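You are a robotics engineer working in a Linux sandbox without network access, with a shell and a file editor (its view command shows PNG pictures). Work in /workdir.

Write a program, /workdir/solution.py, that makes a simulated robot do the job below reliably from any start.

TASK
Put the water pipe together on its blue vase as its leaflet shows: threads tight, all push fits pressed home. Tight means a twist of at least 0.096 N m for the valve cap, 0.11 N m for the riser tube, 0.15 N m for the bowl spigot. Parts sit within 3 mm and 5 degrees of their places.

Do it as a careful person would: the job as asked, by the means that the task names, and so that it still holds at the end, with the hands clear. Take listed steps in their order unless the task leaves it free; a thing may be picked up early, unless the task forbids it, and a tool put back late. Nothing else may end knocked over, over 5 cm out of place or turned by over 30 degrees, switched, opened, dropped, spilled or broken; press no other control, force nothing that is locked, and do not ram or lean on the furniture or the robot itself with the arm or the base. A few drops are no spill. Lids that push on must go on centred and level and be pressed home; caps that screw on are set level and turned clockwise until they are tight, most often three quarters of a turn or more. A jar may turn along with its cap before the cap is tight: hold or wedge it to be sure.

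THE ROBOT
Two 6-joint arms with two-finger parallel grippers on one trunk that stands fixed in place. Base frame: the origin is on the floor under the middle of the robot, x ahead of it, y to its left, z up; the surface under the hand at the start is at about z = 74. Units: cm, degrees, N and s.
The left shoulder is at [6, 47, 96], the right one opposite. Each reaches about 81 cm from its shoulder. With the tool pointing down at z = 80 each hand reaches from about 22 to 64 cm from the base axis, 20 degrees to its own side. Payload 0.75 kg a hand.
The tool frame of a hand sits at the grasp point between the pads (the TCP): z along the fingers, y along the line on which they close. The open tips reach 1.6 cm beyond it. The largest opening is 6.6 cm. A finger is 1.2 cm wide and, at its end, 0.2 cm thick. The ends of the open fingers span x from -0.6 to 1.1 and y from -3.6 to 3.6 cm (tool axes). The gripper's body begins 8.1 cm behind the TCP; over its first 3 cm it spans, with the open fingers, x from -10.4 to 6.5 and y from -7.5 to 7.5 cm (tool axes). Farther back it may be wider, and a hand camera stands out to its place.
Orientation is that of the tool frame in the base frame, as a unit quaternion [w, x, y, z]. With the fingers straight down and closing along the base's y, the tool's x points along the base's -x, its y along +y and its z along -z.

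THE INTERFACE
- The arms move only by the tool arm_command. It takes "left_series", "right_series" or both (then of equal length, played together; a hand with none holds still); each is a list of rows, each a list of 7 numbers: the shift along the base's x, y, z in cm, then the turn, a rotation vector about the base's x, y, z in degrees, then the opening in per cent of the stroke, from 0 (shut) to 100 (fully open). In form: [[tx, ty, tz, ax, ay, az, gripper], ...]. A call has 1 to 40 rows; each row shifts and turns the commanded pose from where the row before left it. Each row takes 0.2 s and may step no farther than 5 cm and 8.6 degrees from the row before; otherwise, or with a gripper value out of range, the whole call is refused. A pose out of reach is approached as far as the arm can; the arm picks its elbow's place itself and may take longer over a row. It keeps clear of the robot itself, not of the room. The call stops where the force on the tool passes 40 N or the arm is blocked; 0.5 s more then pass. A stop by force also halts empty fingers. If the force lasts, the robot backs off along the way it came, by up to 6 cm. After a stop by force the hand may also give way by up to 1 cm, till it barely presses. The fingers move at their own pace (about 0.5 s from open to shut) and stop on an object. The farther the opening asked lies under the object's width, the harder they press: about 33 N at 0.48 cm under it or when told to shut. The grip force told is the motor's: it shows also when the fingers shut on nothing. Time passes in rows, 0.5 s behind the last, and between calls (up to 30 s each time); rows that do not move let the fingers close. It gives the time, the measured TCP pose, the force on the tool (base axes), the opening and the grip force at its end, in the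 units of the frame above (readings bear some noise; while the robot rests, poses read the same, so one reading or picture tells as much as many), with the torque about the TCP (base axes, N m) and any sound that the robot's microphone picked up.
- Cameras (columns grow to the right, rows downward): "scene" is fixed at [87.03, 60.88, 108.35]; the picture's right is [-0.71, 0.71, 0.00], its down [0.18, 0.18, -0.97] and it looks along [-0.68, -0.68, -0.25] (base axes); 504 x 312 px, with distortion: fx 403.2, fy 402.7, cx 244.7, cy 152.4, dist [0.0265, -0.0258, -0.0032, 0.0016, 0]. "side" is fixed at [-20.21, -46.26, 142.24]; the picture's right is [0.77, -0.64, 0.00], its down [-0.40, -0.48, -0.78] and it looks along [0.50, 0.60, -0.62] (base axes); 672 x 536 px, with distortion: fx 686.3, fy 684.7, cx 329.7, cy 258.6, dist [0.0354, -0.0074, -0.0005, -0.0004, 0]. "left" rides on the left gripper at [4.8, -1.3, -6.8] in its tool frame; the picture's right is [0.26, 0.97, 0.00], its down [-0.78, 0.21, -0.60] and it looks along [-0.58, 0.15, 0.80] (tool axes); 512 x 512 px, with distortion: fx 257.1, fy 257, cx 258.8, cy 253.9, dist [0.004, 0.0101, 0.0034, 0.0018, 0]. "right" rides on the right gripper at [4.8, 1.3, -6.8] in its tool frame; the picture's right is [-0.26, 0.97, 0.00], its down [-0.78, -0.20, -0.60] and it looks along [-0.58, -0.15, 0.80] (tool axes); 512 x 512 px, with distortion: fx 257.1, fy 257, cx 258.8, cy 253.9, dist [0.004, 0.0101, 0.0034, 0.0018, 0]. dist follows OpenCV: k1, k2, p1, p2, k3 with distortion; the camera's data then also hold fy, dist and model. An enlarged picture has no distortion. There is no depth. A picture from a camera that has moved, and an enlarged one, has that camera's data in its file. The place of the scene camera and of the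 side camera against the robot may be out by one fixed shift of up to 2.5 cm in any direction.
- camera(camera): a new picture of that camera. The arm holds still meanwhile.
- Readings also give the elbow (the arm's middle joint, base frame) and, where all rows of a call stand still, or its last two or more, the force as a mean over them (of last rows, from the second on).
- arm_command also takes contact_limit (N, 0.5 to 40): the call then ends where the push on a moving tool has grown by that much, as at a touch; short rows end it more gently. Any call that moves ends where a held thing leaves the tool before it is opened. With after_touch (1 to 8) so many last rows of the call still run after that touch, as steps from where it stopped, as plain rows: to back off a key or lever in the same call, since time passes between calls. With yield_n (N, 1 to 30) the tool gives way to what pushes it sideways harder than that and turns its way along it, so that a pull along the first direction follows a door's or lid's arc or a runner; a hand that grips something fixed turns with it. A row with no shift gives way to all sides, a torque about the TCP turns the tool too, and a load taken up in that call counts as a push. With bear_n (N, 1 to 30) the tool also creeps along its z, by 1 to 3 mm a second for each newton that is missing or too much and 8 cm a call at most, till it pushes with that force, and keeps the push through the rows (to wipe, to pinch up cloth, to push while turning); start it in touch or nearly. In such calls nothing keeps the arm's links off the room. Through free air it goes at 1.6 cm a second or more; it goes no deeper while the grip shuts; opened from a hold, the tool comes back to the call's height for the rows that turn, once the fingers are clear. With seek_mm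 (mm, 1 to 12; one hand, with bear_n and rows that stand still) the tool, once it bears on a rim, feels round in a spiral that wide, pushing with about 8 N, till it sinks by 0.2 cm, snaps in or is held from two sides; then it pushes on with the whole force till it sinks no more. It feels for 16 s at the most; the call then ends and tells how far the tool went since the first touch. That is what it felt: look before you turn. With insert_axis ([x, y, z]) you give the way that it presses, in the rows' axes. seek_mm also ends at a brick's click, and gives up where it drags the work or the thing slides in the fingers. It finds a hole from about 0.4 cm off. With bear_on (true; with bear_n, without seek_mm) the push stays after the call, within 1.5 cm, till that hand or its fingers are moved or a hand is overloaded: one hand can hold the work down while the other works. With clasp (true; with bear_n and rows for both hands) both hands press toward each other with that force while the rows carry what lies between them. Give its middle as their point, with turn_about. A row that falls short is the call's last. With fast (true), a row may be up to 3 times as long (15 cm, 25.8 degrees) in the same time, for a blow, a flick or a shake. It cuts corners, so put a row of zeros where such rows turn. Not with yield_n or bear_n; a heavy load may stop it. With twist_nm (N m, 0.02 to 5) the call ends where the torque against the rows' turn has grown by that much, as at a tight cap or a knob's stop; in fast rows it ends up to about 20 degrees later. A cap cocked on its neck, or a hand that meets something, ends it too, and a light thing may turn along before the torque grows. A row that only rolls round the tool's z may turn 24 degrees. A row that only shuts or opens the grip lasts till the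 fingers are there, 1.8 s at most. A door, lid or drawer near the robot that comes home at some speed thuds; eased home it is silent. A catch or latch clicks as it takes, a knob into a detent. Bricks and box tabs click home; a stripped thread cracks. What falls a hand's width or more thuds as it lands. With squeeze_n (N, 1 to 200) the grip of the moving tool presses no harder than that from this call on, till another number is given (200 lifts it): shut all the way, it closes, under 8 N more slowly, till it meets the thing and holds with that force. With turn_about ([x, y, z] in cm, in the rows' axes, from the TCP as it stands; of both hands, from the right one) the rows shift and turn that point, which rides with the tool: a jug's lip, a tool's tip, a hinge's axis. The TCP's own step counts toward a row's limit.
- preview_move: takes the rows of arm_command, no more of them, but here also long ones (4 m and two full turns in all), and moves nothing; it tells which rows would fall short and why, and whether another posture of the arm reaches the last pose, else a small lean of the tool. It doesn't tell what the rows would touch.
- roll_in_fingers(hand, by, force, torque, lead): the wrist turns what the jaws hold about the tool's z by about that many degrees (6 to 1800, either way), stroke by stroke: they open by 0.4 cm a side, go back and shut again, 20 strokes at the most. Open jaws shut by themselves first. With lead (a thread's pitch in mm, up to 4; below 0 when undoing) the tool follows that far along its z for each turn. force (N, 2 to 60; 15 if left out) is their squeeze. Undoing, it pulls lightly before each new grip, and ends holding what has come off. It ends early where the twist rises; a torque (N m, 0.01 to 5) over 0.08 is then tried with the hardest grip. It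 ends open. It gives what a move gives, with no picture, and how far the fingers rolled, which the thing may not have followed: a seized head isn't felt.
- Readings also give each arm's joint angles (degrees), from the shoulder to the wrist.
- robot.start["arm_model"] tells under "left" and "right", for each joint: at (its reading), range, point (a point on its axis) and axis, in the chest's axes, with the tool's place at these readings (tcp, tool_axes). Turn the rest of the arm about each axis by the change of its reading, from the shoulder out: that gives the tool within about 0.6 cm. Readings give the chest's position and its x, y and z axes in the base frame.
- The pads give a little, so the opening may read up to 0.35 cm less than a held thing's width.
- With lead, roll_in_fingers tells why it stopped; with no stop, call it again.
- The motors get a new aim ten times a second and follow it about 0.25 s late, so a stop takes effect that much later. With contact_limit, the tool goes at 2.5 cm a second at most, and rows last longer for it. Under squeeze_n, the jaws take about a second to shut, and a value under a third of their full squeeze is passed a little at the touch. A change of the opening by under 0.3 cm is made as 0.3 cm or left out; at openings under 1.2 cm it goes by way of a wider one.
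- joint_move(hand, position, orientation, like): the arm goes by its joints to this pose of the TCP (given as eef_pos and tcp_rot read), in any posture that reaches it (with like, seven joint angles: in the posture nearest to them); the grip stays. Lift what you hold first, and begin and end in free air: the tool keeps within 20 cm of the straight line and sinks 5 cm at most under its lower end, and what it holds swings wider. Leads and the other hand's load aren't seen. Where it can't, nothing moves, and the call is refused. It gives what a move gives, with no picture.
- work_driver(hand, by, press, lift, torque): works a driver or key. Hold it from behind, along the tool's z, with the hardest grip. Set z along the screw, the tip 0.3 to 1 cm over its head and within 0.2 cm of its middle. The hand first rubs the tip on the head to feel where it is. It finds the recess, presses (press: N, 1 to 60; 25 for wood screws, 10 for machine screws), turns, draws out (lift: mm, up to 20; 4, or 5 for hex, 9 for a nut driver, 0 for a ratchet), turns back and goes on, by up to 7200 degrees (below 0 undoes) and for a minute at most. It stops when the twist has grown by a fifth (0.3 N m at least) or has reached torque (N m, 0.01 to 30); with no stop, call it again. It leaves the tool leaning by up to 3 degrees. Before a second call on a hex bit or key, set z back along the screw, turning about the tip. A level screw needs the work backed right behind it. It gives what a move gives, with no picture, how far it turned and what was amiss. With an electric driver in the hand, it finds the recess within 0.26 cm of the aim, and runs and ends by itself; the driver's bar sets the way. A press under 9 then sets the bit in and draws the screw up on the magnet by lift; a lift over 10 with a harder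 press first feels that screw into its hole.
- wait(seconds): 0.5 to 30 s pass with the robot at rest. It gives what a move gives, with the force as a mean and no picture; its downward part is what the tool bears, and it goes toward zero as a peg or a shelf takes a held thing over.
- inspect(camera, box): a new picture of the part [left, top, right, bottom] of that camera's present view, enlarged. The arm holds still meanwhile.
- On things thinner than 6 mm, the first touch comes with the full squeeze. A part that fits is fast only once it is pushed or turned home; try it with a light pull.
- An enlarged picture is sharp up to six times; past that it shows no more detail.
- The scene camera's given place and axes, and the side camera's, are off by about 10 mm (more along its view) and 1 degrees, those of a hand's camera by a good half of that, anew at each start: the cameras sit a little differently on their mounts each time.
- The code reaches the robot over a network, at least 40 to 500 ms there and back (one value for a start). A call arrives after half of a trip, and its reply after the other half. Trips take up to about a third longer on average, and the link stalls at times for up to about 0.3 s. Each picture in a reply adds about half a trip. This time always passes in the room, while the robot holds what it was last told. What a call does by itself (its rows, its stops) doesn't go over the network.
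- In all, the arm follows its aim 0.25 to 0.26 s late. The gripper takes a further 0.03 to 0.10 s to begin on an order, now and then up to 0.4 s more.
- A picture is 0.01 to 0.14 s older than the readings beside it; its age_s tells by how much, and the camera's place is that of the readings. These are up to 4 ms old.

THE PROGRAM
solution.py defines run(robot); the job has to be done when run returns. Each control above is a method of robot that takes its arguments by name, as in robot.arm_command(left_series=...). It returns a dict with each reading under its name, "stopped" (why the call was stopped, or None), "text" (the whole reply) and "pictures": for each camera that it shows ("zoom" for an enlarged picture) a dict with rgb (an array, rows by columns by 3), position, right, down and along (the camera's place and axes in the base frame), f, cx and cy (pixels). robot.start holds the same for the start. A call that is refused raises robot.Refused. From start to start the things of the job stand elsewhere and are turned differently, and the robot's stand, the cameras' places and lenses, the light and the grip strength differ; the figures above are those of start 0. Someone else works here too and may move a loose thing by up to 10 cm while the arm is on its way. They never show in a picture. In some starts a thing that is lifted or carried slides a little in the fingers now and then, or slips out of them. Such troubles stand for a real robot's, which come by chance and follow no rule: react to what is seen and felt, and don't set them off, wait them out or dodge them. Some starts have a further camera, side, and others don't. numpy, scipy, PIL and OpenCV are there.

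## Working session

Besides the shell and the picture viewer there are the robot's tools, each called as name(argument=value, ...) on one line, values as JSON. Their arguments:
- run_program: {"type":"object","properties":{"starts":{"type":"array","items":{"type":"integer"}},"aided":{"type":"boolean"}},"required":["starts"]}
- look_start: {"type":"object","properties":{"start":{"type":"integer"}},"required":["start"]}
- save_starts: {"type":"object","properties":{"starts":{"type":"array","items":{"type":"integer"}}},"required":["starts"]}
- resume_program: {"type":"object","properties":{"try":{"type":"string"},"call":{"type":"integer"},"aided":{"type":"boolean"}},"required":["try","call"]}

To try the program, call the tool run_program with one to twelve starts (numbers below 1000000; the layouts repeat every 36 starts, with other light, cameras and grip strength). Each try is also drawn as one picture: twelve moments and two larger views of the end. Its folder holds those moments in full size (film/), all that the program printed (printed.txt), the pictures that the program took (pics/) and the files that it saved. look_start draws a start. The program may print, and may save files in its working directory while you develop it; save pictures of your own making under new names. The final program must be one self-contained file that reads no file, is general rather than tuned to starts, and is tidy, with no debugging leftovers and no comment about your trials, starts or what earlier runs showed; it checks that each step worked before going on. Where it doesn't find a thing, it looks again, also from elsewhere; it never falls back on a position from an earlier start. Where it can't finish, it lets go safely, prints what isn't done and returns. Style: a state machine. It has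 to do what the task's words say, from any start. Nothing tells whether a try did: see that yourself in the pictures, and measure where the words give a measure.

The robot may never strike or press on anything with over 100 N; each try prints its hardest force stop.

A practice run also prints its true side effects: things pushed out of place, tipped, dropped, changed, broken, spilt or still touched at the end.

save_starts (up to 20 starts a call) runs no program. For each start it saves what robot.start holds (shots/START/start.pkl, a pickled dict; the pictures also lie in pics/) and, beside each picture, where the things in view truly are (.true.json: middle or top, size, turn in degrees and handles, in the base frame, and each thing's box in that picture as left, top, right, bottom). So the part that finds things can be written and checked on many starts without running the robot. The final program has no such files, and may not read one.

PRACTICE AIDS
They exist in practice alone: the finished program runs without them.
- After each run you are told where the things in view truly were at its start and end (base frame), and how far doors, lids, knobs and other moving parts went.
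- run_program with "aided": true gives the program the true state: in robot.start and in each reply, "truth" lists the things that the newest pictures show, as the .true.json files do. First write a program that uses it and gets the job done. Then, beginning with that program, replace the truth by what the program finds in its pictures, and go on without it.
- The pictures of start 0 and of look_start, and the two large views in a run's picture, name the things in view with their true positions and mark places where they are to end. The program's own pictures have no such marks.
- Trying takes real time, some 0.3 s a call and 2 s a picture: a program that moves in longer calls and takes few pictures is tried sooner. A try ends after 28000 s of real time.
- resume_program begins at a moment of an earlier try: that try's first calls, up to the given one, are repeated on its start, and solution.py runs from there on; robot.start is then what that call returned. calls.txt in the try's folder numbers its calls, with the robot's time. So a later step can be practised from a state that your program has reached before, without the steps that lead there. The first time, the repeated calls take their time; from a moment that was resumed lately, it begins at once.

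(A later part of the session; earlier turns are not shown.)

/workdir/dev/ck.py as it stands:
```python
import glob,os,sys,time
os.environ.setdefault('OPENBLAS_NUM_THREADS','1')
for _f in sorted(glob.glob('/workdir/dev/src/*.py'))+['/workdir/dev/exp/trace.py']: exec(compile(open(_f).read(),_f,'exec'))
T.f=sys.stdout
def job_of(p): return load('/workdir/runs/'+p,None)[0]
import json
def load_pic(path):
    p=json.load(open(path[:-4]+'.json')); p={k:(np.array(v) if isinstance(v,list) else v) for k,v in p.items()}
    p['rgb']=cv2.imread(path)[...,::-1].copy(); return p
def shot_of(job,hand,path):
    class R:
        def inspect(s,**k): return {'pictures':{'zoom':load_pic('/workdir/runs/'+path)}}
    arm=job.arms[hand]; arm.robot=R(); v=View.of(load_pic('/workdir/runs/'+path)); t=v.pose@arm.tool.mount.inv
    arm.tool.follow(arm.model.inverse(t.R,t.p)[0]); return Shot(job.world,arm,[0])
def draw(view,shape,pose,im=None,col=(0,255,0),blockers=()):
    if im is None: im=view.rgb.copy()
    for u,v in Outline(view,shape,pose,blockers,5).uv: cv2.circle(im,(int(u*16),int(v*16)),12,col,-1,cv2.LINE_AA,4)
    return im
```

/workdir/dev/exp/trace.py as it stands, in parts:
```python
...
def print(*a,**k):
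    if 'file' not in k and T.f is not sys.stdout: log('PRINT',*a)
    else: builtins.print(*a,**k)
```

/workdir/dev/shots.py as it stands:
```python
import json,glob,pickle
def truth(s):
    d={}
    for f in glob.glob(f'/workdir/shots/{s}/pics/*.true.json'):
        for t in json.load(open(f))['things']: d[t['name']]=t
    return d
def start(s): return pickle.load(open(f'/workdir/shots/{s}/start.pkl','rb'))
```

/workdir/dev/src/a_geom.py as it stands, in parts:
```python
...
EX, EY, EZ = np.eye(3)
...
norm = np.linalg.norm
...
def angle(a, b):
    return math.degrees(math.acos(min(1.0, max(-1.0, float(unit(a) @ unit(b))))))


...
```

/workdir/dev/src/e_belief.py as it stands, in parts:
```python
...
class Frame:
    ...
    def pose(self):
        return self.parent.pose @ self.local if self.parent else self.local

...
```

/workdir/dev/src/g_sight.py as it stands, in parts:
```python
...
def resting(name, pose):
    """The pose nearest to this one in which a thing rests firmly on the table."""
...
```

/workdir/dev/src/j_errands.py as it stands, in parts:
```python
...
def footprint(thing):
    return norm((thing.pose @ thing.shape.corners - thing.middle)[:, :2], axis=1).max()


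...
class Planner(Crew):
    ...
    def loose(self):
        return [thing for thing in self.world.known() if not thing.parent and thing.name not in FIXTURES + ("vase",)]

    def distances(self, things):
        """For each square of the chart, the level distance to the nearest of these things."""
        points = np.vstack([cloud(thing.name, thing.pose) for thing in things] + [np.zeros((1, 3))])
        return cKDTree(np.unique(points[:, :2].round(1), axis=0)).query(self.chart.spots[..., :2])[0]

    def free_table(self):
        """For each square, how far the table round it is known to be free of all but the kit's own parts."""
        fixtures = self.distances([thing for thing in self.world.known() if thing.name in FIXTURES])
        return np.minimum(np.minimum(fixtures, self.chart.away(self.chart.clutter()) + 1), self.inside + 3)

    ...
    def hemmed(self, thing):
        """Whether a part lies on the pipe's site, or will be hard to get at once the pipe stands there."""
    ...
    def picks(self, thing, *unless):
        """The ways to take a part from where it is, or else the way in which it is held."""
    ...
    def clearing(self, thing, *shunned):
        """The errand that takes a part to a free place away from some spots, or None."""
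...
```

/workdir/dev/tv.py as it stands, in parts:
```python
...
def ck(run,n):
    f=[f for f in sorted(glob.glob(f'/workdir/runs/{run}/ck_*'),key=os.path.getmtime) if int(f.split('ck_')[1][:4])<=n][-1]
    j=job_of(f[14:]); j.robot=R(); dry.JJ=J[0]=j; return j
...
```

```bash
cd /workdir/dev; cat src/e_belief.py src/c_parts.py; cat mk.sh from.sh d36 ov sm rg; cat exp/trace.py; cat tv.py upto.py ed.py
```

```text
# ---------------------------------------------------------------- where things are believed to be

def variances(shift, turn):
    return np.diag(np.r_[np.broadcast_to(shift, 3), np.broadcast_to(turn, 3)] ** 2.0)


def twice(R):
    return np.kron(np.eye(2), R)


class Belief:
    """The joint uncertainty of the arms' errors and of every thing's pose: an extended Kalman filter."""

    def __init__(self):
        self.doubt, self.members = np.zeros((0, 0)), []

    def enrol(self, member, doubt):
        index = slice(len(self.doubt), len(self.doubt) + len(doubt))
        self.doubt = np.pad(self.doubt, (0, len(doubt)))
        self.members.append(member)
        self.loosen(index, doubt)
        return index

    def loosen(self, index, doubt, keep=1.0):
        self.doubt[index] *= keep
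        self.doubt[:, index] *= keep
        self.doubt[index, index] += doubt

    def surprise(self, slopes, miss, noise):
        return float(miss @ np.linalg.solve(slopes @ self.doubt @ slopes.T + noise, miss))

    def learn(self, slopes, miss, noise):
        link = slopes @ self.doubt
        gain = np.linalg.solve(link @ slopes.T + noise, link).T
        self.doubt -= gain @ link
        self.doubt = (self.doubt + self.doubt.T) / 2
        change = gain @ miss
        for member in self.members:
            member.correct(change[member.index])


class Frame:
    """An uncertain pose that rides on a parent frame, or on the room."""

    def __init__(self, belief, parent, local, doubt, pivot=np.zeros(3)):
        self.belief, self.parent, self.local, self.pivot = belief, parent, local, pivot
        self.index = belief.enrol(self, doubt)

    @property
    def pose(self):
        return self.parent.pose @ self.local if self.parent else self.local

    def correct(self, change):
        self.local = nudged(self.local, change, self.pivot)

    def slopes(self, point):
        """How a point on this frame shifts, and how the frame turns, with each unknown."""
        slopes = self.parent.slopes(point) if self.parent else np.zeros((6, len(self.belief.doubt)))
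        axes = self.parent.pose.R if self.parent else np.eye(3)
        own = twice(axes)
        own[:3, 3:] = np.radians(cross(axes.T, point - self.pose @ self.pivot)).T
        slopes[:, self.index] += own
        return slopes

    def put(self, pose, doubt, parent=None):
        self.parent, self.local = parent, parent.pose.inv @ pose if parent else pose
        self.loosen(doubt, keep=0.0)

    def loosen(self, doubt, keep=1.0):
        self.belief.loosen(self.index, doubt, keep)


class Thing(Frame):
    def __init__(self, belief, name):
        self.name, self.shape = name, SHAPES[name]
        self.trust, self.sightings = 0.0, []
        super().__init__(belief, None, Pose(), variances(5, 20), self.shape.middle)

    @property
    def known(self):
        return bool(self.trust > 0 and self.base.trust > 0)

    @property
    def middle(self):
        return self.pose @ self.pivot

    @property
    def base(self):
        return self.parent.base if isinstance(self.parent, Thing) else self

    def jostle(self, share=1.0):
        """Allows for a shift of the thing: on the table or in its seat, or sliding and pivoting between fingers."""
        if isinstance(self.parent, Tool):
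            self.loosen_about(PINCH, share ** 2 * variances([0.25, 0.08, 0.25], [7, 8, 4]))
        elif self.name == "vase":
            self.loosen(share ** 2 * variances([0.4, 0.4, 0.01], [0.05, 0.05, 5.0]))
        else:
            self.loosen(share ** 2 * variances(0.4, 5.0))

    def loosen_about(self, point, doubt):
        lever = np.eye(6)
        lever[:3, 3:] = np.radians(cross(np.eye(3), self.local @ self.pivot - point)).T
        self.loosen(lever @ doubt @ lever.T)


class Tool:
    """The frame of an arm's fingers as it truly lies, from the motors' angles and the errors learnt so far.

    The errors are the base's place and, for each joint, a zero offset, a sag per N m and a play that
    changes with posture.
    """

    OFFSET = np.array([1.2, 1.2, 1.2, 2.5, 2.5, 2.5])
    SAG = np.array([0.0, 0.12, 0.25, 0.6, 0.6, 0.0])
    PLAY = np.array([0.05, 0.05, 0.06, 0.12, 0.12, 0.15])

    def __init__(self, belief, model, motors, mount):
        self.belief, self.model, self.mount = belief, model, mount
        self.base = Frame(belief, None, Pose(), variances([1.0, 1.0, 0.4], [0.5, 0.5, 0.05]), model.shoulder)
        self.errors = np.zeros((3, 6))
        self.index = belief.enrol(self, np.diag(np.r_[self.OFFSET, self.SAG, self.PLAY] ** 2))
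        self.camera = Frame(belief, self, mount, variances(0.45, 0.4))
        self.motors = motors
        self.follow(motors)

    def follow(self, motors):
        keep = math.exp(-norm((motors - self.motors) * [1, 1, 1, 0.5, 0.5, 0.2]) / 25)
        self.motors, self.load = motors, self.model.weights(motors)
        self.shake(keep)

    def relax(self, share):
        self.belief.loosen(self.index, share * np.diag(np.r_[self.OFFSET, self.SAG, np.zeros(6)] ** 2))

    def shake(self, keep):
        self.errors[2] *= keep
        self.belief.loosen(slice(self.index.stop - 6, self.index.stop), np.diag(self.PLAY ** 2 * (1 - keep ** 2)), keep)
        self.correct(np.zeros(18))

    def correct(self, change):
        self.errors += change.reshape(3, 6)
        self.q = self.motors + self.errors[0] + self.errors[1] * self.load + self.errors[2]
        self.pose = self.base.local @ self.model.forward(self.q)

    def motors_for(self, q):
        return q - self.errors[0] - self.errors[1] * self.model.weights(q - self.errors[0]) - self.errors[2]

    def jacobian(self, q, point):
        return twice(self.base.local.R) @ self.model.jacobian(q, self.base.local.inv @ point)

    def slopes(self, point):
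        slopes, joints = self.base.slopes(point), self.jacobian(self.q, point)
        slopes[:, self.index] = np.hstack([joints, joints * self.load, joints])
        return slopes

    def solve(self, R, p, near=None):
        return self.model.inverse(self.base.local.R.T @ R, self.base.local.inv @ p, near)

    def at(self, q):
        return self.base.local @ self.model.forward(q)


# ---------------------------------------------------------------- the kit (cm; z runs up each part as it is fitted)

S = SOFT
PORT = 4.11
TIP = 1.6
PINCH = np.array([0.3, 0.0, 1.2])
TABLE = 74.0
SHAPES = {
    "vase": Shape(Lathe([(0, 0), (5.05, 0), (5.89, 0.85, S), (6.02, 2.7, S), (5.35, 5.0, S), (3.74, 6.98, S),
                         (2.635, 8.61), (2.635, 10.5), (2.195, 10.5), (2.15, 10.2, S), (2.15, 8.0, S), (0, 8.0)],
                        marks=[(6.02, 1.98), (6.05, 2.62)])),
    "white seal": Shape(Lathe([(1.7, 0), (2.05, 0), (2.125, 0.2, S), (2.125, 1.6), (2.65, 1.6), (2.65, 2.5),
                               (1.8, 2.5), (1.7, 2.2, S)])),
    "hub": Shape(Lathe([(0, 0), (0.5, 0), (0.598, 0.2, S), (0.598, 6.68), (1.5, 6.68), (1.69, 7.08, S), (1.69, 8.5),
                        (2.44, 8.5), (2.595, 8.66), (2.595, 10.6), (0.39, 10.6), (0.39, 11.35, S), (0.3, 11.45),
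                        (0, 11.45)]),
                 block((-5.37, 5.37), (-1.2, 1.2), (9.02, 10.59), 0.12),
                 Lathe([(0, 10.6), (0.89, 10.6), (0.89, 11.92), (0.7, 11.92), (0.7, 10.7, S), (0, 10.7)], (-PORT, 0)),
                 Lathe([(0, 10.6), (1.15, 10.6), (1.15, 12.11), (0.9, 12.11), (0.9, 10.7, S), (0, 10.7)], (PORT, 0))),
    "ball": Shape(Lathe([(0.6 * math.sin(a), 0.6 - 0.6 * math.cos(a), S) for a in np.linspace(0, math.pi, 13)])),
    "black seal": Shape(Lathe([(0.5, 0), (0.75, 0), (0.812, 0.2, S), (0.812, 1.0), (1.148, 1.0), (1.148, 1.8),
                               (0.612, 1.8), (0.5, 1.5, S)])),
    "valve cap": Shape(Lathe([(0, 1.3), (0.86, 1.3, S), (0.86, 0.15, S), (0.96, 0), (1.29, 0), (1.29, 1.8),
                              (1.095, 2.0), (0, 2.0)])),
    "hose spigot": Shape(Lathe([(0, 0), (0.39, 0), (0.49, 0.23, S), (0.49, 1.3), (0.8, 1.3), (0.94, 1.44), (0.94, 2.36),
                                (0.8, 2.5), (0.66, 2.5), (0.66, 3.81, S), (0.48, 4.1), (0, 4.1)],
                               marks=[(0.685, z) for z in (2.89, 3.09, 3.39, 3.59)])),
    "riser": Shape(Lathe([(0, 0.9), (0.4, 0.9, S), (0.4, 0.2, S), (0.5, 0), (1.396, 0), (1.396, 1.5), (0.496, 1.5),
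                          (0.496, 7.39, S), (0.39, 7.51), (0.39, 8.25, S), (0.28, 8.4), (0, 8.4)])),
    "collar": Shape(Lathe([(0.53, 0), (1.783, 0), (1.783, 0.31, S), (1.095, 2.6), (0.53, 2.6)])),
    "bead": Shape(Lathe([(0.54, 0.2, S), (0.63, 0), (1.08, 0), (1.76, 0.7, S), (1.91, 1.5, S), (1.76, 2.3, S),
                         (1.08, 3.0), (0.63, 3.0), (0.54, 2.8, S)])),
    "dish": Shape(Lathe([(0.54, 0), (4.98, 0), (5.99, 1.59), (5.72, 1.59), (4.79, 0.26), (0.54, 0.26)])),
    "bowl spigot": Shape(Lathe([(0, 0.9), (0.4, 0.9, S), (0.4, 0.2, S), (0.5, 0), (1.348, 0), (1.348, 1.3), (0.79, 1.3),
                                (0.79, 2.6, S), (0.694, 2.8), (0, 2.8)], marks=[(0.393, 2.81)])),
    "orange seal": Shape(Lathe([(0.815, 0), (1.597, 0), (1.597, 0.79), (1.177, 0.79), (1.177, 1.68, S), (1.08, 2.0),
                                (0.815, 2.0)])),
    "head": Shape(Lathe([(0, 0), (1.787, 0), (1.787, 1.77, S), (1.688, 2.4), (2.687, 3.8), (2.687, 5.2), (2.228, 5.2),
                         (2.228, 3.7), (0, 3.7)])),
    "lid": Shape(Lathe([(0, 0), (2.05, 0), (2.05, 0.65), (2.8, 0.65), (2.8, 0.95), (1.73, 1.58, S), (0.4, 1.62),
                        (0.4, 2.09), (0.57, 2.09), (0.885, 2.39), (0.885, 2.98), (0.6, 3.29), (0, 3.29)])),
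    "rack": Shape(block((-2.48, 2.48), (-8.5, 8.5), (0, 0.7)), block((2.48, 5.65), (-2.4, 2.4), (0, 0.7)),
                  block((5.65, 10.47), (-2.41, 2.41), (0, 8.75)), peg(1.76, (8.65, 8.75), (8.06, 0)),
                  peg(0.6, (0.7, 2.3)), peg(0.3, (0.7, 1.88), (0, 6.27)), peg(0.3, (0.7, 1.88), (0, -6.27))),
    "block": Shape(block((-2.0, 2.0), (-2.0, 2.0), (0, 2.0)), peg(0.55, (1.9, 2.0))),
    "leaflet": Shape(Hull([(x, y, z) for x, z in ((-7.7, 0), (-7.2, 0), (7.6, 26.5), (8.1, 26.5)) for y in (-21, 21)])),
}

FIXTURES = ("rack", "block", "leaflet")
WEIGHTS = {"vase": 5.0, "hub": 2.0, "dish": 1.0, "head": 0.8}
BALANCE = {"hub": 9.2 * EZ}

# Ranges of hue, saturation and brightness against the table, and the things that show them.
PAINTS = {
    "blue": ((190, 225), (0.25, 1.0), (0.2, 3.0), ["vase"]),
    "wood": ((24, 34), (0.3, 0.75), (0.3, 3.0), ["rack", "block"]),
    "clay": ((10, 19), (0.45, 0.85), (0.25, 3.0), ["head"]),
    "green": ((120, 165), (0.2, 1.0), (0.2, 3.0), ["bead"]),
    "orange": ((17, 25), (0.58, 1.0), (0.25, 3.0), ["orange seal"]),
    "red": ((-8, 10), (0.5, 1.0), (0.3, 3.0), ["ball"]),
    "brass": ((33, 55), (0.3, 1.0), (0.25, 3.0), ["collar", "bowl spigot", "valve cap"]),
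    "white": ((-60, 300), (0.0, 0.22), (0.45, 4.0), ["white seal"]),
    "paper": ((-60, 300), (0.0, 0.25), (1.1, 9.0), []),
    "steel": ((-60, 300), (0.0, 0.14), (0.0, 4.0), ["dish", "hub", "lid", "riser", "hose spigot"]),
    "black": ((-60, 300), (0.0, 0.25), (0.0, 0.5), ["black seal"]),
}
PAINT = {name: paint for paint, (*_, names) in PAINTS.items() for name in names}


def painted(colour, paint):
    low, high = np.array(PAINTS[paint][:3]).T
    return ((colour >= low) & (colour <= high)).all(-1)


@functools.lru_cache(None)
def rests(name):
    """The ways in which a thing can rest on the table, as poses with its middle above the origin."""
    shape = SHAPES[name]
    points = shape.surface(0.1 if shape.radius < 5 else 0.25)[0]
    leans = [np.eye(3)]
    if name == "hub":
        leans += [rot(EY * 90) @ rot(EZ * spin) for spin in (90, 73, 107)] + [rot(EY * 180)]
    elif name not in FIXTURES + ("ball", "vase"):
        corners = np.vstack([shape.solids[0].profile, shape.solids[0].profile * [-1, 1]])
        hull, weight = ConvexHull(corners), np.array([0, points[:, 2].mean()])
        for (a, b), (nr, nz, _) in zip(corners[hull.simplices], hull.equations):
            if nr > -1e-6 and nz > -0.99 and norm(b - a) > 0.6 and -0.3 < unit(b - a) @ (weight - a) < norm(b - a) + 0.3:
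                leans.append(swing([nr, 0, nz], -EZ))
    return [Pose(R, [*-(R @ shape.middle)[:2], TABLE - (points @ R[2]).min()]) for R in leans]


@functools.lru_cache(40)
def fingers(width):
    """The fingers at this opening, in the tool's frame: their wedge-shaped ends, and their roots."""
    tip = [(x, y, TIP) for x in (-0.16, 0.82) for y in (0, 0.155)]
    waist = [(-1.85, 0.46, -3.07), (-1.95, 2.22, -3.07), (1.74, 0.51, -3.07), (1.74, 2.24, -3.07)]
    root = [(x, y, z) for x, z in [(-1.9, -2.9), (1.75, -2.9), (2.4, -3.9), (2.7, -4.7), (-2.7, -5.3), (2.1, -7.3),
                                   (-2.1, -7.3)] for y in (0.25 - 0.07 * z, 2.5 if z < -3 else 2.2)]
    return [Shape(*(Hull([(x, side * (width / 2 + y), z) for x, y, z in corners], crease=179) for side in (1, -1)))
            for corners in (tip + waist, root)]


RAIL = block((-2.4, 2.4), (-7.5, 7.5), (-9.7, -7.3))
HAND = Shape(RAIL, block((-3.2, 2.6), (-3, 3), (-22, -9.7)), block((-10.4, -3.2), (-2.2, 2.2), (-14.2, -10)),
             block((2.4, 6.5), (-2.3, 2.3), (-8.8, -6.3)))
#!/bin/bash
# mk.sh [exp]: build solution.py from src (+ tracing and an experiment)
cd /workdir/dev
if [ -z "$1" ]; then cat src/*.py > ../solution.py; else cat src/*.py exp/trace.py exp/$1.py > ../solution.py; fi
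python3 -m py_compile ../solution.py && wc -l ../solution.py
#!/bin/bash
# from.sh [run/ck_file [state]]: traced job from a checkpoint (or from the start)
cd /workdir/dev
if [ -z "$1" ]; then A=None; else A="'$1'"; fi
if [ -z "$2" ]; then echo "def run(robot): traced(*begin(robot,$A))" > exp/go.py
else echo "def run(robot): j,_=begin(robot,$A); traced(j,j.$2)" > exp/go.py; fi; ./mk.sh go
#!/bin/bash
# d36 [starts]: dry runs, two at a time
cd /workdir/dev; echo ${@:-$(seq 0 35)} | xargs -n 3 -P 2 python3 dry36.py > /tmp/a.txt 2>&1; sort -n /tmp/a.txt | cut -c1-230
#!/bin/bash
# ov run: last state and troubles of each start
for d in /workdir/runs/$1_start*; do echo "== ${d##*start}: $(grep STATE $d/log.txt | tail -1)"; grep "PRINT\|Error" $d/log.txt | sed -e 's/PRINT //; s/ (the readings are from after the stop)//; s/The \(.*\) took a twist of/\1/' | cut -c1-${W:-130}; done
#!/bin/bash
# sm run [pattern]: event summary
W=${W:-160} /workdir/dev/lg "$1" "${2:-.}" | grep "PRINT\|CONFIRM\|ERRAND\|HOLD\|IDLE\|STROKE [0-9].[0-9][0-9]\|TINT\|heard\|STOP\|Error\|File\|STATE \(fini\|give\|make\|offer\|set_\)" | sed -e 's/\[[^]]*\] F /F/' -e 's/ w [0-9. ]*{/ {/'
#!/bin/bash
# rg run from to: log lines of a call range
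W=${W:-160} /workdir/dev/lg "$1" | awk -v a=$2 -v b=$3 '$1+0>=a && $1+0<=b'


# ---- development tracing (not part of the final program)
import resource, pickle, time, os, sys, traceback
cv2.setNumThreads(1)
np.set_printoptions(precision=2,suppress=True,linewidth=220)
NAME={'water pipe vase':'vase','large white seal':'white seal','water pipe hub':'hub','valve ball':'ball','small black seal':'black seal','valve cap':'valve cap','hose spigot':'hose spigot','riser tube':'riser','brass collar':'collar','green stem bead':'bead','coal dish':'dish','bowl spigot':'bowl spigot','orange bowl seal':'orange seal','clay pipe head':'head','coal lid':'lid'}
J=[None]
class T: pipe=[]; f=None; n=0; t=0; truth={}; fresh={}; pics=0; last=None
def log(*a):
    if T.f is None: T.f=open('log.txt','w')
    print(T.n,*[round(float(x),2) if isinstance(x,(float,np.floating)) else x for x in a],file=T.f,flush=True)
USUAL=('eef_pos','tcp_rot','force','torque','width','angles','elbow','chest','time','text','pictures','truth','stopped','joints allow','stops so far')
class Spy:
    def __init__(s,robot): s.robot=robot; s.start=robot.start; s.Refused=robot.Refused
    def __getattr__(s,name):
        def call(**k):
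            r=getattr(s.robot,name)(**k); T.n+=1; T.t=r.get('time',T.t)
            if r.get('truth'): T.fresh={NAME[t['name']]:t for t in r['truth'] if t['name'] in NAME}; T.truth.update(T.fresh)
            if name not in('camera','inspect'):
                T.last=r; h=k.get('hand') or ('left' if 'left_series' in k else 'right')
                log('   .',name[:4],h[0],len(k.get(h+'_series',[])),{a:b for a,b in k.items() if 'series' not in a and a!='hand'} or '',np.array(r[h+'_eef_pos']),'F',np.array(r[h+'_force']),'Mz',r[h+'_wrist_torque'][2],'w',r[h+'_width'],r[h+'_grip_force'],r['stopped'] or '',{a:b for a,b in r.items() if not any(u in a for u in USUAL)} or '')
            return r
        return call
def overlay(fit,text,size=300):
    view,shape,pose=fit.view,fit.shape,fit.pose
    uv=view.project(pose@shape.corners); lo,hi=np.maximum(uv.min(0),0),np.minimum(uv.max(0),view.size); s=max((hi-lo).max()*1.3,20); c=(lo+hi)/2; k=size/s
    M=np.array([[k,0,size/2-k*c[0]],[0,k,size/2-k*c[1]]]); im=cv2.warpAffine(view.rgb,M,(size,size),flags=cv2.INTER_CUBIC)
    if hasattr(fit,'agreement') and len(fit.agreement)==len(fit.outline.uv):
        for (u,v),a in zip(fit.outline.uv*k+M[:,2],fit.agreement): cv2.circle(im,(int(u*16),int(v*16)),10,(0,255,0) if a>.35 else (255,0,0),-1,cv2.LINE_AA,4)
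    im=np.ascontiguousarray(im[::-1,::-1,::-1]); cv2.putText(im,text,(3,14),0,.45,(0,255,255),1)
    T.pics+=1; cv2.imwrite(f'fit_{T.n:04d}_{T.pics:04d}_{text.split(":")[0].replace(" ","_")}.jpg',im)
def after(cls,name):
    def wrap_(hook):
        old=getattr(cls,name)
        def new(*a,**k): r=old(*a,**k); hook(r,*a,**k); return r
        new.__name__=name; setattr(cls,name,new)
    return wrap_
def told(th):
    t=T.fresh.get(th.name)
    return f"{th.middle} t{angle(th.pose.axis,EZ):.1f}"+(f" loc {th.local.p}" if th.parent else '')+(f" TRUE {t['centre']} t{t['tilt']} y{t['yaw']:.0f}" if t else '')
@after(Shot,'match')
def _(fit,shot,frame,shape,*a):
    if not a: T.fit=fit
@after(World,'check')
def _(r,world,shot,th,*a,**k):
    f=r or T.fit
    if f is not T.fit: log('  MOVED',th.name,T.fit.score)
    if r is None and f.share<.15: return
    if th.base.name=='vase' and th is not J[0].newest and r is not False and sys._getframe(2).f_code.co_name in('<listcomp>','look_at_pipe'):
        T.pipe.append(f"{th.name[:3]}{'' if r else '?'}{int(f.score*100)}"+(f"!{f.surprise:.0f}" if getattr(f,'surprise',0)>8 else '')); return
    if T.pipe:
        h=world.things['hub']; h=h if h.parent and h is not J[0].newest else world.things['vase']; t=T.fresh.get(h.name) or T.fresh.get('vase')
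        log('  pipe',*T.pipe,h.middle[:2],f"{heading(h.pose.R[:,0]):.0f}",*((t['centre'],t['yaw'],f"t{t['tilt']}") if t else ())); T.pipe=[]
    if not QUIET[0] or r is False: 
        log('  check',shot.arm.hand[0],th.name,'ok' if r else r,f.score,f.share,round(getattr(f,'surprise',-1)),told(th)); overlay(f,f'{th.name}: {T.n} {f.score:.2f} {"ok" if r else r}')
QUIET=[0]
_review=World.review
def review(w,s): QUIET[0]=1; _review(w,s); QUIET[0]=0
World.review=review
@after(World,'admit')
def _(r,world,shot,th,fit): log('  FOUND',shot.arm.hand[0],th.name,fit.score,'weak',fit.weakest(),told(th)); overlay(fit,f'found {th.name}: {T.n} {fit.score:.2f}')
@after(Shot,'sheet')
def _(r,shot): log('  sheet',r[0],r[1].p,heading(r[1].R[:,0]))
class Saver(pickle.Pickler):
    def persistent_id(s,o):
        if isinstance(o,Spy): return ('robot',0)
        if isinstance(o,type) and globals().get(o.__name__) is o: return ('cls',o.__name__)
        if isinstance(o,Shape): return ('shape',[k for k in SHAPES if SHAPES[k] is o][0])
        if isinstance(o,Step): return ('step',STEPS.index(o))
def save(job,state):
    with open(f'ck_{T.n:04d}_{state}.pkl','wb') as f: Saver(f).dump((job,state,T.n))
def load(path,robot):
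    class L(pickle.Unpickler):
        def persistent_load(s,i): return {'robot':lambda k:robot,'cls':globals().get,'shape':SHAPES.get,'step':STEPS.__getitem__}[i[0]](i[1])
    job,state,T.n=L(open(path,'rb')).load()
    if not hasattr(job.world,'sounds'):
        done=[s for s in STEPS if s not in job.todo]; job.presses=0; job.target=None; job.worker=job.arms[0]
        job.world.sounds=job.arms[0].sounds=job.arms[1].sounds=collections.Counter(snap=sum(bool(s.press) for s in done))
        for s in done: job.attach(s,0,.015,.25)
        if done: job.things['vase'].jostle(.5)
    return job,state
@after(Arm,'glide')
def _(r,arm,pose,*a,**k):
  if T.f is not sys.stdout: T.f.seek(T.f.tell()-1); print(' miss',(10*(arm.tool.pose@PINCH-pose@PINCH)).round(1),file=T.f)
def traced(job,state,stop=None):
    J[0]=job
    while state:
        log('STATE',state.__name__,job.todo[0].name if job.todo else '',f'{T.t:.0f}s cpu {time.process_time():.0f} {resource.getrusage(0).ru_maxrss>>10}M'); save(job,state.__name__)
        if stop and stop(job,state.__name__): return
        try: state=job.attempt(state)
        except Exception: log(traceback.format_exc()); return
        e=job.errand
        if state and state.__name__ in('take','offer','fit','set_down','tug') and e and e.cost<np.inf: log('ERRAND',e.arm.hand,e.thing.name,e.cost,'fit' if job.arrive.__name__=='fit' and not e.onward else e.goal.p,(e.grip.pose@PINCH)[::2],'tilts',angle((e.start@e.grip.pose).axis,-EZ),angle((e.goal@e.grip.pose).axis,-EZ))
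def begin(robot,ck=None,stop=None):
    robot=Spy(robot)
    if ck: job,state=load('/workdir/runs/'+ck,robot); job.robot=robot
    else:
        job,state=Job(robot),'survey'
        for a in job.arms: a.lens.rgb=None
    return job,getattr(job,state)
_play=Arm.play
def play(arm,aims,pace,**k):
    a,m,t=arm.aim.copy(),arm.tool.motors.copy(),T.t; r=_play(arm,aims,pace,**k)
    with open('moves.pk','ab') as f: pickle.dump((T.n,arm.hand,t,T.t,a,np.array(aims),m,arm.tool.motors.copy(),arm.sense.copy(),arm.lag(m),arm.lag(arm.tool.motors),sys._getframe(1).f_code.co_name,sys._getframe(1).f_locals.get('free')),f)
    return r
Arm.play=play
Arm.steadies=False; Arm.failures=[]; Job.tries=Job.carries=0
import builtins
def print(*a,**k):
    if 'file' not in k and T.f is not sys.stdout: log('PRINT',*a)
    else: builtins.print(*a,**k)
"""tv.py run/ck ...: top views"""
from upto import *
def ck(run,n):
    f=[f for f in sorted(glob.glob(f'/workdir/runs/{run}/ck_*'),key=os.path.getmtime) if int(f.split('ck_')[1][:4])<=n][-1]
    j=job_of(f[14:]); j.robot=R(); dry.JJ=J[0]=j; return j
if __name__=='__main__':
    ims=[]
    for a in sys.argv[1:]:
        j=ck(a.split(':')[0],int(a.split(':')[1])); im=top(j,k=6)
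        for p in j.chart.spots[j.chart.clutter()]: cv2.circle(im,(int((55-p[1])*6),int((85-p[0])*6)),1,(200,0,200),-1)
        ims.append(im)
    ims+=[0*im]*(len(ims)%2); cv2.imwrite('/tmp/t.png',np.vstack([np.hstack(ims[i:i+2]) for i in range(0,len(ims),2)]))
def pics(run):
    import settle; return {c:f[:-4]+'png' for c,f in settle.pics(f'/workdir/runs/{run}/')[1].items()}
def crops(run,pt,r,lo,hi,n=6,size=220):
    out=[]
    for c,f in pics(run).items():
        if lo<=c<=hi:
            p=json.load(open(f[:-4]+'.json')); A=np.array([p['right'],p['down'],p['along']]); x=A@(np.array(pt)-p['position'])
            if x[2]<3: continue
            uv=p['f']*x[:2]/x[2]+[p['cx'],p['cy']]; k=size/(2*r*p['f']/x[2]); im=cv2.imread(f)
            if (uv>20).all() and (uv<np.array(im.shape[1::-1])-20).all():
                im=cv2.warpAffine(im,np.array([[k,0,size/2-k*uv[0]],[0,k,size/2-k*uv[1]]]),(size,size))[::-1,::-1].copy(); cv2.putText(im,str(c),(3,14),0,.5,(0,255,255),1); out.append(im)
    print(len(out),'views'); out=out[::max(1,len(out)//n)][:n]
    return np.hstack(out+[np.zeros((size,size,3),np.uint8)]*(n-len(out)))
"""upto.py starts...: dry run until the first trouble; pickles the job to /tmp/up_N.pkl"""
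from dry36 import *
def dump(j,s,state):
    r=j.robot; j.robot=None
    for a in j.arms: a.robot=None
    with open(f'/tmp/up_{s}.pkl','wb') as f: Saver(f).dump((j,state,0))
def get(s):
    j,state=load(f'/tmp/up_{s}.pkl',None); j.robot=R(); dry.JJ=J[0]=j; return j
def top(j,out=None,k=7,arms=False):
    im=np.full((70*k,110*k,3),255,np.uint8)
    def px(p): p=np.atleast_2d(p); return np.c_[(55-p[:,1])*k,(85-p[:,0])*k].astype(int)
    for u,v in px(j.chart.spots[abs(j.inside)<.5]): cv2.circle(im,(int(u),int(v)),1,(0,200,0),-1)
    for t in j.world.known():
        P=cloud(t.name,t.pose)
        for (u,v),z in zip(px(P),P[:,2]):
            if 0<=u<110*k and 0<=v<70*k: im[v,u]=(max(0,200-12*(z-74)),120,min(255,12*max(z-74,0)))
    for t in j.world.known():
        if not t.parent: u,v=px(t.middle)[0]; cv2.putText(im,t.name[:6],(int(u)+8,int(v)-8),0,.4,(0,0,0),1)
    for a in j.arms:
        u,v=px(a.model.shoulder)[0]; cv2.circle(im,(int(u),int(v)),70*k,(200,200,200),1)
        if arms:
            P,r=arm_balls(a.tool,a.tool.q[None],hand_balls(round(a.width,1)))
            for (u,v),rr in zip(px(P[0]),r): cv2.circle(im,(int(u),int(v)),int(rr*k),(0,0,255),1)
    if out: cv2.imwrite(out,im)
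    return im
if __name__=='__main__':
  for s in map(int,sys.argv[1:]):
    j=dry.JJ=J[0]=seed(s); state=j.arrange
    while state and state!=j.give_up:
        try: state=state()
        except Trouble as t: builtins.print(s,state.__name__,j.todo[0].name,t); break
    dump(j,s,state and state.__name__)
def sub(f,a,b,n=1):
    f='/workdir/dev/'+(f if '/' in f else 'src/'+[x for x in __import__('os').listdir('/workdir/dev/src') if x.startswith(f+'_')][0])
    s=open(f).read(); assert s.count(a)>=1,(f,a); assert n==0 or s.count(a)==1,('many',a); open(f,'w').write(s.replace(a,b))
```

```bash
cd /workdir/dev; cat dry36.py dry.py; ls /workdir/runs | tail -20; df -h /workdir | tail -1; nproc; free -m
```

```text
"""Dry runs seeded from the truth: dry36.py starts..."""
import dry,io,contextlib as cl
from dry import *
from shots import truth,start
class RB:
    Refused=KeyError
    def __init__(s,st): s.start=st
def seed(s):
    j=Job(RB(start(s))); Tt=truth(s); rng=np.random.default_rng(s); b=np.array(Tt['valve ball']['centre'])*[1,1,0]+74*EZ
    def put(n,p): j.things[n].put(p,variances(.1,1)); j.things[n].trust=1; j.things[n].sightings=[EZ]
    put('rack',Pose(p=b)); put('block',Pose(p=b+[-13.5,-14.5,0])); put('leaflet',Pose(p=b+[31.5,-18,0]))
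    for n,t in sorted(Tt.items(),key=lambda x:x[0] in('riser tube','bowl spigot')):
        if n not in NAME: continue
        n=NAME[n]; tree=j.space(j.arms[0]).tree; c=[]
        for k in range(12):
            h={'hub':t['yaw']-90,'hose spigot':t['yaw']}.get(n,rng.uniform(0,360))
            R=rot(EZ*h)@rot(EY*t['tilt'])@rot(EZ*(100 if n=='hub' else 0)); p=Pose(R,t['centre']-R@SHAPES[n].middle)
            c.append((min(tree.query(cloud(n,p))[0].min(),1),p))
        put(n,max(c,key=first)[1])
    j.floor=TABLE; j.fence(); return j
def fa(s,t): t.trust=1
Crew.find_again=fa
if __name__=='__main__':
  for s in map(int,sys.argv[1:]):
    j=dry.JJ=seed(s); o=io.StringIO(); t0=time.process_time()
    with cl.redirect_stdout(o): T.f=o; traced(j,j.arrange)
    L=o.getvalue().split('\n'); open(f'/tmp/dry_{s}.txt','w').write(o.getvalue())
    er=[l.split('ERRAND ')[1] for l in L if 'ERRAND' in l]; big=[' '.join(re.match(r'\w+ ([a-z ]+) (\d+)',e).groups()) for e in er if float(re.search(r'\d+\.\d+',e)[0])>14]
    builtins.print(s,f'{time.process_time()-t0:.0f}s',j.things['vase'].pose.p[:2].round(),'down',sum('STATE set_down' in l for l in L),'tug',sum('STATE tug' in l for l in L),'offer',sum('STATE offer' in l for l in L),big,collections.Counter(l[:70] for l in L if l.startswith(("In '","Not")) or 'Error' in l).most_common(),flush=True)
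"""Dry run from a checkpoint: perfect arms, no pictures."""
from ck import *
import ck
G=ck.__dict__
def play(arm,aims,pace,**k):
    T.n+=1; arm.aim=aims[-1]; m=arm.tool.motors
    if sys._getframe(1).f_code.co_name=='lean': arm.sounds['snap']+=1; return
    for _ in range(4): m=m+arm.aim-arm.lead(m)
    arm.tool.follow(m); e=JJ.errand
    arm.width=max(arm.opening,(lambda g:g.closing or g.width or 1)(sys._getframe(2).f_locals['grip']) if sys._getframe(2).f_code.co_name=='grasp' else arm.width if arm.busy else 0)
    if sys._getframe(2).f_code.co_name=='screw' and not arm.opening: arm.width=JJ.todo[0].pinch[1]
    arm.torque=np.array([0,0,.4*(arm.opening==0)])
Arm.play=play
class F: score=.8; share=.9
Crew.look=lambda *a: F
def lap(s,*a):
    if sys._getframe(1).f_code.co_name=='in_place': s.attach(s.todo[0],0,.02,.3)
    return True,F
Crew.look_at_pipe=lap
class FS:
    def __init__(s,*a): pass
    def match(s,*a): return F
    def tint(s,*a): return 1
G['Shot']=FS
Crew.search=lambda *a:0
class R: Refused=KeyError
G['save']=lambda *a:0
if __name__=='__main__':
    JJ,state=load('/workdir/runs/'+sys.argv[1],R()); JJ.robot=R()
    traced(JJ,getattr(JJ,sys.argv[2] if len(sys.argv)>2 else state))
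035_start3
035_start4
035_start6
035_start8
036_start1
036_start15
036_start24
036_start3
036_start4
036_start5
036_start6
036_start8
037_start0
037_start10
037_start14
037_start17
037_start20
037_start27
037_start28
037_start3
/dev/vda        252G  6.2G   76G   8% /
2
               total        used        free      shared  buff/cache   available
Mem:            3984         327        3719          13         121        3656
Swap:              0           0           0
```

```bash
cd /workdir/dev; W=150 ./ov 037 | cut -c1-150 | awk '/^==/{c=0} {c++; if(c<=14) print}'
```

```text
== 0: 202 STATE finish white seal 464s cpu 62 241M
141 In 'take': the head was not seen where it should be.
149 In 'take': the head was not seen where it should be.
156 In 'take': the head was not seen where it should be.
163 In 'take': the head was not seen where it should be.
171 In 'take': the head was not seen where it should be.
179 In 'take': the head was not seen where it should be.
187 In 'take': the head was not seen where it should be.
193 In 'take': the head was not seen where it should be.
200 In 'take': the head was not seen where it should be.
204 Not done: white seal, hub, ball, black seal, valve cap, hose spigot, riser, collar, bead, dish, bowl spigot, orange seal, head, lid
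== 10: 1454 STATE finish  2933s cpu 438 288M
482 In 'fit': the valve cap did not go in.
604 valve cap 0.27 N m.
954 riser 0.45 N m.
1292 bowl spigot 0.53 N m.
1372 The orange seal sits in its place, but a snap was missed.
1456 The water pipe is put together.
== 14: 1015 STATE finish hose spigot 1870s cpu 339 265M
188 In 'set_down': the right hand met something on its way.
201 In 'set_down': the right arm was stopped: stopped in row 4 (right hand): the held thing left the tool; the commanded pose is now the measured one.
217 In 'fit': the vase was not seen where it should be.
342 In 'swivel': the pipe was not seen where it should be.
378 In 'take': the left arm was stopped: stopped in row 6 (left hand): the force on the tool passed its limit at 40 N; the commanded pose is now the m
381 In 'fit': the left arm was stopped: stopped in row 5 (left hand): the force on the tool passed its limit at 40 N; the commanded pose is now the me
382 In 'fit': the left arm was stopped: stopped in row 8 (left hand): the force on the tool passed its limit at 40 N; the commanded pose is now the me
478 In 'fit': the valve cap did not go in.
498 In 'fit': the valve cap did not go in.
620 valve cap 0.36 N m.
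657 In 'choose': no way was found to bring the hose spigot to its place.
703 In 'choose': the hose spigot was not found.
756 In 'choose': the hose spigot was not found.
== 17: 1695 STATE finish  3675s cpu 541 282M
390 In 'fit': the valve cap did not go in.
411 In 'fit': the valve cap did not go in.
432 In 'fit': the valve cap did not go in.
452 In 'fit': the valve cap did not go in.
490 In 'fit': the valve cap did not go in.
610 valve cap 0.24 N m.
780 In 'tug': the hose spigot was not found.
1143 riser 0.27 N m.
1194 In 'take': the collar was not seen where it should be.
1360 In 'fit': the bowl spigot did not go in.
1514 bowl spigot 0.29 N m.
1601 The orange seal sits in its place, but a snap was missed.
1697 The water pipe is put together.
== 20: 1875 STATE finish  3814s cpu 697 287M
259 In 'choose': the white seal was not found.
313 In 'choose': the white seal was not found.
382 In 'choose': the white seal was not found.
444 In 'choose': the white seal was not found.
505 In 'choose': the white seal was not found.
586 In 'take': the white seal slipped out of the right hand.
598 In 'take': the white seal was not seen where it should be.
831 In 'take': the right arm was stopped: stopped in row 6 (right hand): the force on the tool passed its limit at 40 N; the commanded pose is now the
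942 In 'fit': the valve cap did not go in.
964 In 'fit': the valve cap did not go in.
1083 valve cap 0.21 N m.
1198 In 'fit': the left hand met something on its way.
1418 riser 0.31 N m.
== 27: 525 STATE finish hub 1003s cpu 383 247M
248 In 'fit': the white seal did not go in.
291 In 'choose': no way was found to bring the hub to its place.
354 In 'choose': no way was found to bring the hub to its place.
410 In 'choose': no way was found to bring the hub to its place.
469 In 'choose': no way was found to bring the hub to its place.
525 In 'choose': no way was found to bring the hub to its place.
527 Not done: hub, ball, black seal, valve cap, hose spigot, riser, collar, bead, dish, bowl spigot, orange seal, head, lid
== 28: 243 STATE finish white seal 478s cpu 152 227M
243 In 'make_site': no way was found to bring the hose spigot to its place.
245 Not done: white seal, hub, ball, black seal, valve cap, hose spigot, riser, collar, bead, dish, bowl spigot, orange seal, head, lid
== 3: 248 STATE finish white seal 413s cpu 94 225M
248 In 'make_site': no way was found to bring the riser to its place.
250 Not done: white seal, hub, ball, black seal, valve cap, hose spigot, riser, collar, bead, dish, bowl spigot, orange seal, head, lid
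```

```bash
cd /workdir/dev; for s in 3 28; do echo == $s; grep "STATE\|ERRAND\|PRINT" ../runs/037_start$s/log.txt | grep -v "STATE \(take\|carry\|choose\)" | cut -c1-130 | head -50; done
```

```text
== 3
0 STATE survey white seal 0s cpu 0 99M
117 STATE arrange white seal 128s cpu 37 225M
117 STATE make_site white seal 128s cpu 37 225M
117 ERRAND left bowl spigot 5.79 [42.  14.  74.3] [0.  2.2] tilts 24.02 24.0
126 ERRAND left bowl spigot 2.01 [42.  14.  74.3] [0.02 2.25] tilts 24.03 23.79
126 STATE set_down white seal 151s cpu 44 225M
133 STATE make_site white seal 164s cpu 45 225M
133 ERRAND right bead 6.3 [33.   4.  74.3] [0.  1.7] tilts 35.77 36.0
142 ERRAND right bead 2.84 [33.   4.  74.3] [-0.03  1.63] tilts 36.15 35.95
142 STATE set_down white seal 185s cpu 49 225M
149 STATE make_site white seal 200s cpu 50 225M
149 ERRAND right ball 6.07 [37.   -7.   74.29] [0.  0.8] tilts 23.97 24.0
158 ERRAND right ball 2.61 [37.   -7.   74.29] [-0.05  0.72] tilts 24.08 23.56
158 STATE set_down white seal 220s cpu 55 225M
165 STATE make_site white seal 233s cpu 55 225M
165 ERRAND right valve cap 7.0 [ 53.  -32.   74.3] [0.  1.4] tilts 12.07 12.0
174 ERRAND right valve cap 2.25 [ 41.  -31.   74.3] [-0.13  1.44] tilts 12.57 12.07
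174 STATE set_down white seal 256s cpu 61 225M
181 STATE make_site white seal 271s cpu 61 225M
181 ERRAND right white seal 3.67 [40.  -1.  74.3] [2.18 2.15] tilts 12.16 12.0
192 ERRAND right white seal 1.76 [39.  -1.  74.3] [2.15 2.01] tilts 11.67 12.0
192 STATE set_down white seal 298s cpu 67 225M
200 STATE make_site white seal 316s cpu 68 225M
200 ERRAND right white seal 3.47 [39.  -1.  74.3] [2.18 2.15] tilts 12.01 12.0
209 ERRAND right white seal 1.77 [39.  -1.  74.3] [2.12 2.32] tilts 12.45 11.97
209 STATE set_down white seal 336s cpu 75 225M
216 STATE make_site white seal 348s cpu 75 225M
216 ERRAND right white seal 3.47 [39.  -1.  74.3] [2.18 2.15] tilts 12.01 12.0
225 ERRAND right white seal 1.75 [39.  -1.  74.3] [2.14 2.33] tilts 12.07 12.29
225 STATE set_down white seal 368s cpu 83 225M
232 STATE make_site white seal 380s cpu 83 225M
232 ERRAND right white seal 3.46 [39.  -1.  74.3] [2.18 2.15] tilts 12.0 12.0
241 ERRAND right white seal 1.75 [39.  -1.  74.3] [2.13 2.09] tilts 12.05 11.79
241 STATE set_down white seal 401s cpu 91 225M
248 STATE make_site white seal 413s cpu 91 225M
248 PRINT In 'make_site': no way was found to bring the riser to its place.
248 STATE give_up white seal 413s cpu 94 225M
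248 STATE finish white seal 413s cpu 94 225M
250 PRINT Not done: white seal, hub, ball, black seal, valve cap, hose spigot, riser, collar, bead, dish, bowl spigot, orange seal
== 28
0 STATE survey white seal 0s cpu 0 99M
109 STATE arrange white seal 146s cpu 67 227M
109 STATE make_site white seal 146s cpu 67 227M
109 ERRAND left white seal 10.72 [ 38.  -15.   74.3] [0.   2.05] tilts 36.12 36.0
119 ERRAND left white seal 4.95 [ 38.  -15.   74.3] [0.04 2.01] tilts 36.74 35.69
119 STATE set_down white seal 179s cpu 83 227M
126 STATE make_site white seal 198s cpu 85 227M
126 ERRAND left lid 2.74 [26.   1.  74.3] [0.  2.8] tilts 0.29 0.0
135 ERRAND left lid 1.57 [26.   1.  74.3] [-0.01  2.77] tilts 0.6 0.13
135 STATE set_down white seal 220s cpu 93 227M
142 STATE make_site white seal 235s cpu 94 227M
142 ERRAND left valve cap 1.98 [32.  26.  74.3] [0.  1.4] tilts 0.05 0.0
151 ERRAND left valve cap 0.9 [32.  26.  74.3] [-0.05  1.48] tilts 0.48 0.53
151 STATE set_down white seal 260s cpu 102 227M
158 STATE make_site white seal 272s cpu 102 227M
158 ERRAND left lid 2.74 [26.   1.  74.3] [0.  2.8] tilts 0.01 0.0
168 ERRAND left lid 1.61 [26.   1.  74.3] [0.03 2.84] tilts 0.8 0.2
168 STATE set_down white seal 295s cpu 111 227M
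175 STATE make_site white seal 311s cpu 111 227M
175 ERRAND left lid 2.79 [26.   1.  74.3] [0.  2.8] tilts 0.01 0.0
186 ERRAND left lid 1.64 [26.   1.  74.3] [0.07 2.76] tilts 0.31 0.7
186 STATE set_down white seal 339s cpu 119 227M
193 STATE make_site white seal 354s cpu 120 227M
193 ERRAND left lid 2.85 [26.   1.  74.3] [0.  2.8] tilts 0.01 0.0
203 ERRAND left lid 1.56 [26.   1.  74.3] [-0.01  2.67] tilts 0.29 0.44
203 STATE set_down white seal 380s cpu 129 227M
210 STATE make_site white seal 396s cpu 129 227M
210 ERRAND left lid 2.76 [26.   1.  74.3] [0.  2.8] tilts 0.01 0.0
220 ERRAND left lid 1.57 [26.   1.  74.3] [0.03 2.84] tilts 0.76 0.36
220 STATE set_down white seal 423s cpu 139 227M
227 STATE make_site white seal 440s cpu 139 227M
227 ERRAND left lid 2.74 [26.   1.  74.3] [0.  2.8] tilts 0.01 0.0
236 ERRAND left lid 1.72 [26.   1.  74.3] [-0.11  2.66] tilts 0.68 0.17
236 STATE set_down white seal 464s cpu 148 227M
243 STATE make_site white seal 478s cpu 148 227M
243 PRINT In 'make_site': no way was found to bring the hose spigot to its place.
243 STATE give_up white seal 478s cpu 152 227M
243 STATE finish white seal 478s cpu 152 227M
245 PRINT Not done: white seal, hub, ball, black seal, valve cap, hose spigot, riser, collar, bead, dish, bowl spigot, orange seal
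```

```bash
cd /workdir/dev; cat > /tmp/q1.py <<'E'
import sys; sys.path.insert(0,'/workdir/dev')
from tv import *
for run,n,name in (('037_start3',181,'riser'),('037_start28',158,'hose spigot')):
    j=ck(run,n); t=j.things[name]
    p=j.picks(t)
    builtins.print(run,'site',j.site,'vase',j.things['vase'].pose.p,name,t.middle,angle(t.pose.axis,EZ),'picks',len(p),[ (w.arm.hand,round(w.cost,1)) for w in sorted(p,key=first)[:5]])
    rest=resting(t.name,t.pose); builtins.print('rest',rest@t.pivot,angle(rest.axis,EZ))
    others = j.distances([o for o in j.loose() + [j.things["vase"]] if o is not t])
    room = np.min([others, j.free_table(), norm(j.chart.spots - j.site, axis=-1) - 8.5], 0)
    builtins.print('room max',room.max(),'foot',footprint(t))
E
python3 /tmp/q1.py; python3 tv.py 037_start3:181 037_start28:158
```

```text
037_start3 site [ 48. -21.  74.] vase [ 49.29 -22.16  74.03] riser [65.43 -2.41 74.98] 98.94324347272922 picks 22 [('right', np.float64(10.1)), ('right', np.float64(10.3)), ('right', np.float64(11.5)), ('right', np.float64(11.6)), ('right', np.float64(11.7))]
rest [65.43 -2.41 74.97] 98.47679838006512
room max 8.72811548961172 foot 4.425925143941333
037_start28 site [38.  8. 74.] vase [40.67  6.87 74.04] hose spigot [31.47 13.15 74.97] 90.48625001378444 picks 31 [('left', np.float64(2.3)), ('left', np.float64(2.4)), ('left', np.float64(2.5)), ('left', np.float64(2.5)), ('left', np.float64(2.5))]
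rest [31.47 13.15 74.94] 89.9999999999997
room max 6.152235366108809 foot 2.1054309823061073
```

View /tmp/t.png

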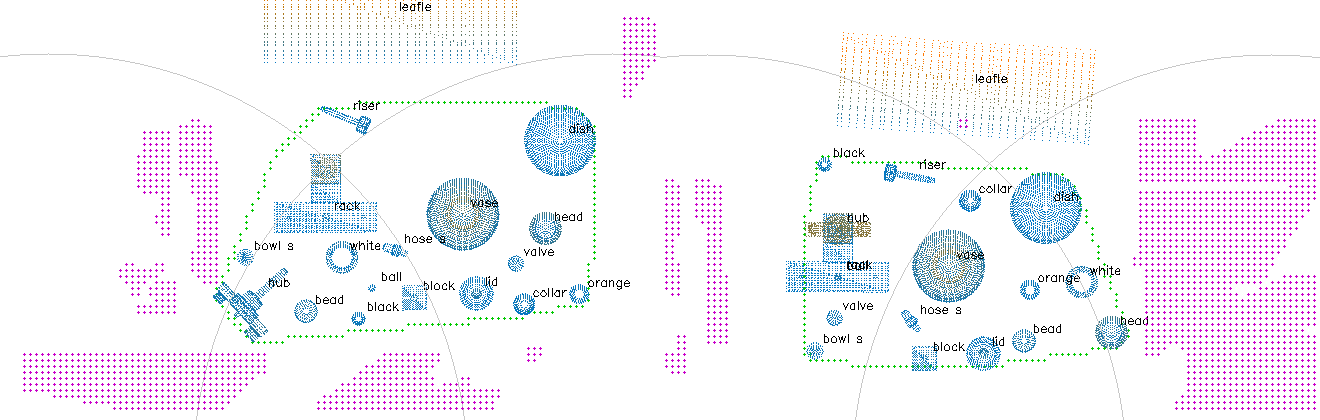

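```bash
cd /workdir/dev; cat > /tmp/q1.py <<'E'
import sys; sys.path.insert(0,'/workdir/dev')
from tv import *
P=builtins.print
for run,n,name in (('037_start3',181,'riser'),('037_start28',158,'hose spigot')):
    j=ck(run,n); t=j.things[name]
    old=Planner.errand_to
    def e(s,thing,picks,goals,rise):
        r=old(s,thing,picks,goals,rise); P('  try',goals[0]@thing.pivot,len(picks),r and r.cost); return r
    Planner.errand_to=e
    P(run,j.clearing(t,j.site)); P(j.clearing(t,t.middle)); P(j.unchecked[0].name, j.hemmed(t))
    Planner.errand_to=old
E
python3 /tmp/q1.py
```

```text
  try [ 62.   -26.    75.27] 22 None
  try [ 63.   -22.    75.27] 22 None
  try [ 63.   -18.    75.27] 22 None
  try [ 59.   -10.    75.27] 22 None
  try [ 62.   -14.    75.27] 22 None
  try [ 63.   -10.    75.27] 22 None
  try [ 66.   -25.    75.27] 22 None
  try [64.   -6.   75.27] 22 None
037_start3 None
  try [ 62.   -25.    75.27] 22 None
  try [ 63.   -21.    75.27] 22 None
  try [ 61.   -17.    75.27] 22 None
  try [ 55.   -12.    75.27] 22 None
  try [ 65.   -17.    75.27] 22 None
  try [ 66.   -24.    75.27] 22 None
  try [ 65.   -28.    75.27] 22 None
  try [ 59.   -28.    75.27] 22 None
None
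riser True
  try [28.   19.   75.24] 31 None
  try [26.   23.   75.24] 31 None
  try [ 31.   -12.    75.24] 31 None
  try [32.   20.   75.24] 31 None
  try [50.   15.   75.24] 31 None
  try [54.   23.   75.24] 31 None
  try [ 27.   -12.    75.24] 31 None
  try [33.   -3.   75.24] 31 None
037_start28 None
  try [ 31.   -12.    75.24] 31 None
  try [48.   15.   75.24] 31 None
  try [33.   -1.   75.24] 31 None
  try [54.   23.   75.24] 31 None
  try [ 27.   -12.    75.24] 31 None
  try [26.   24.   75.24] 31 None
  try [51.   18.   75.24] 31 None
  try [53.   29.   75.24] 31 None
None
hose spigot True
```

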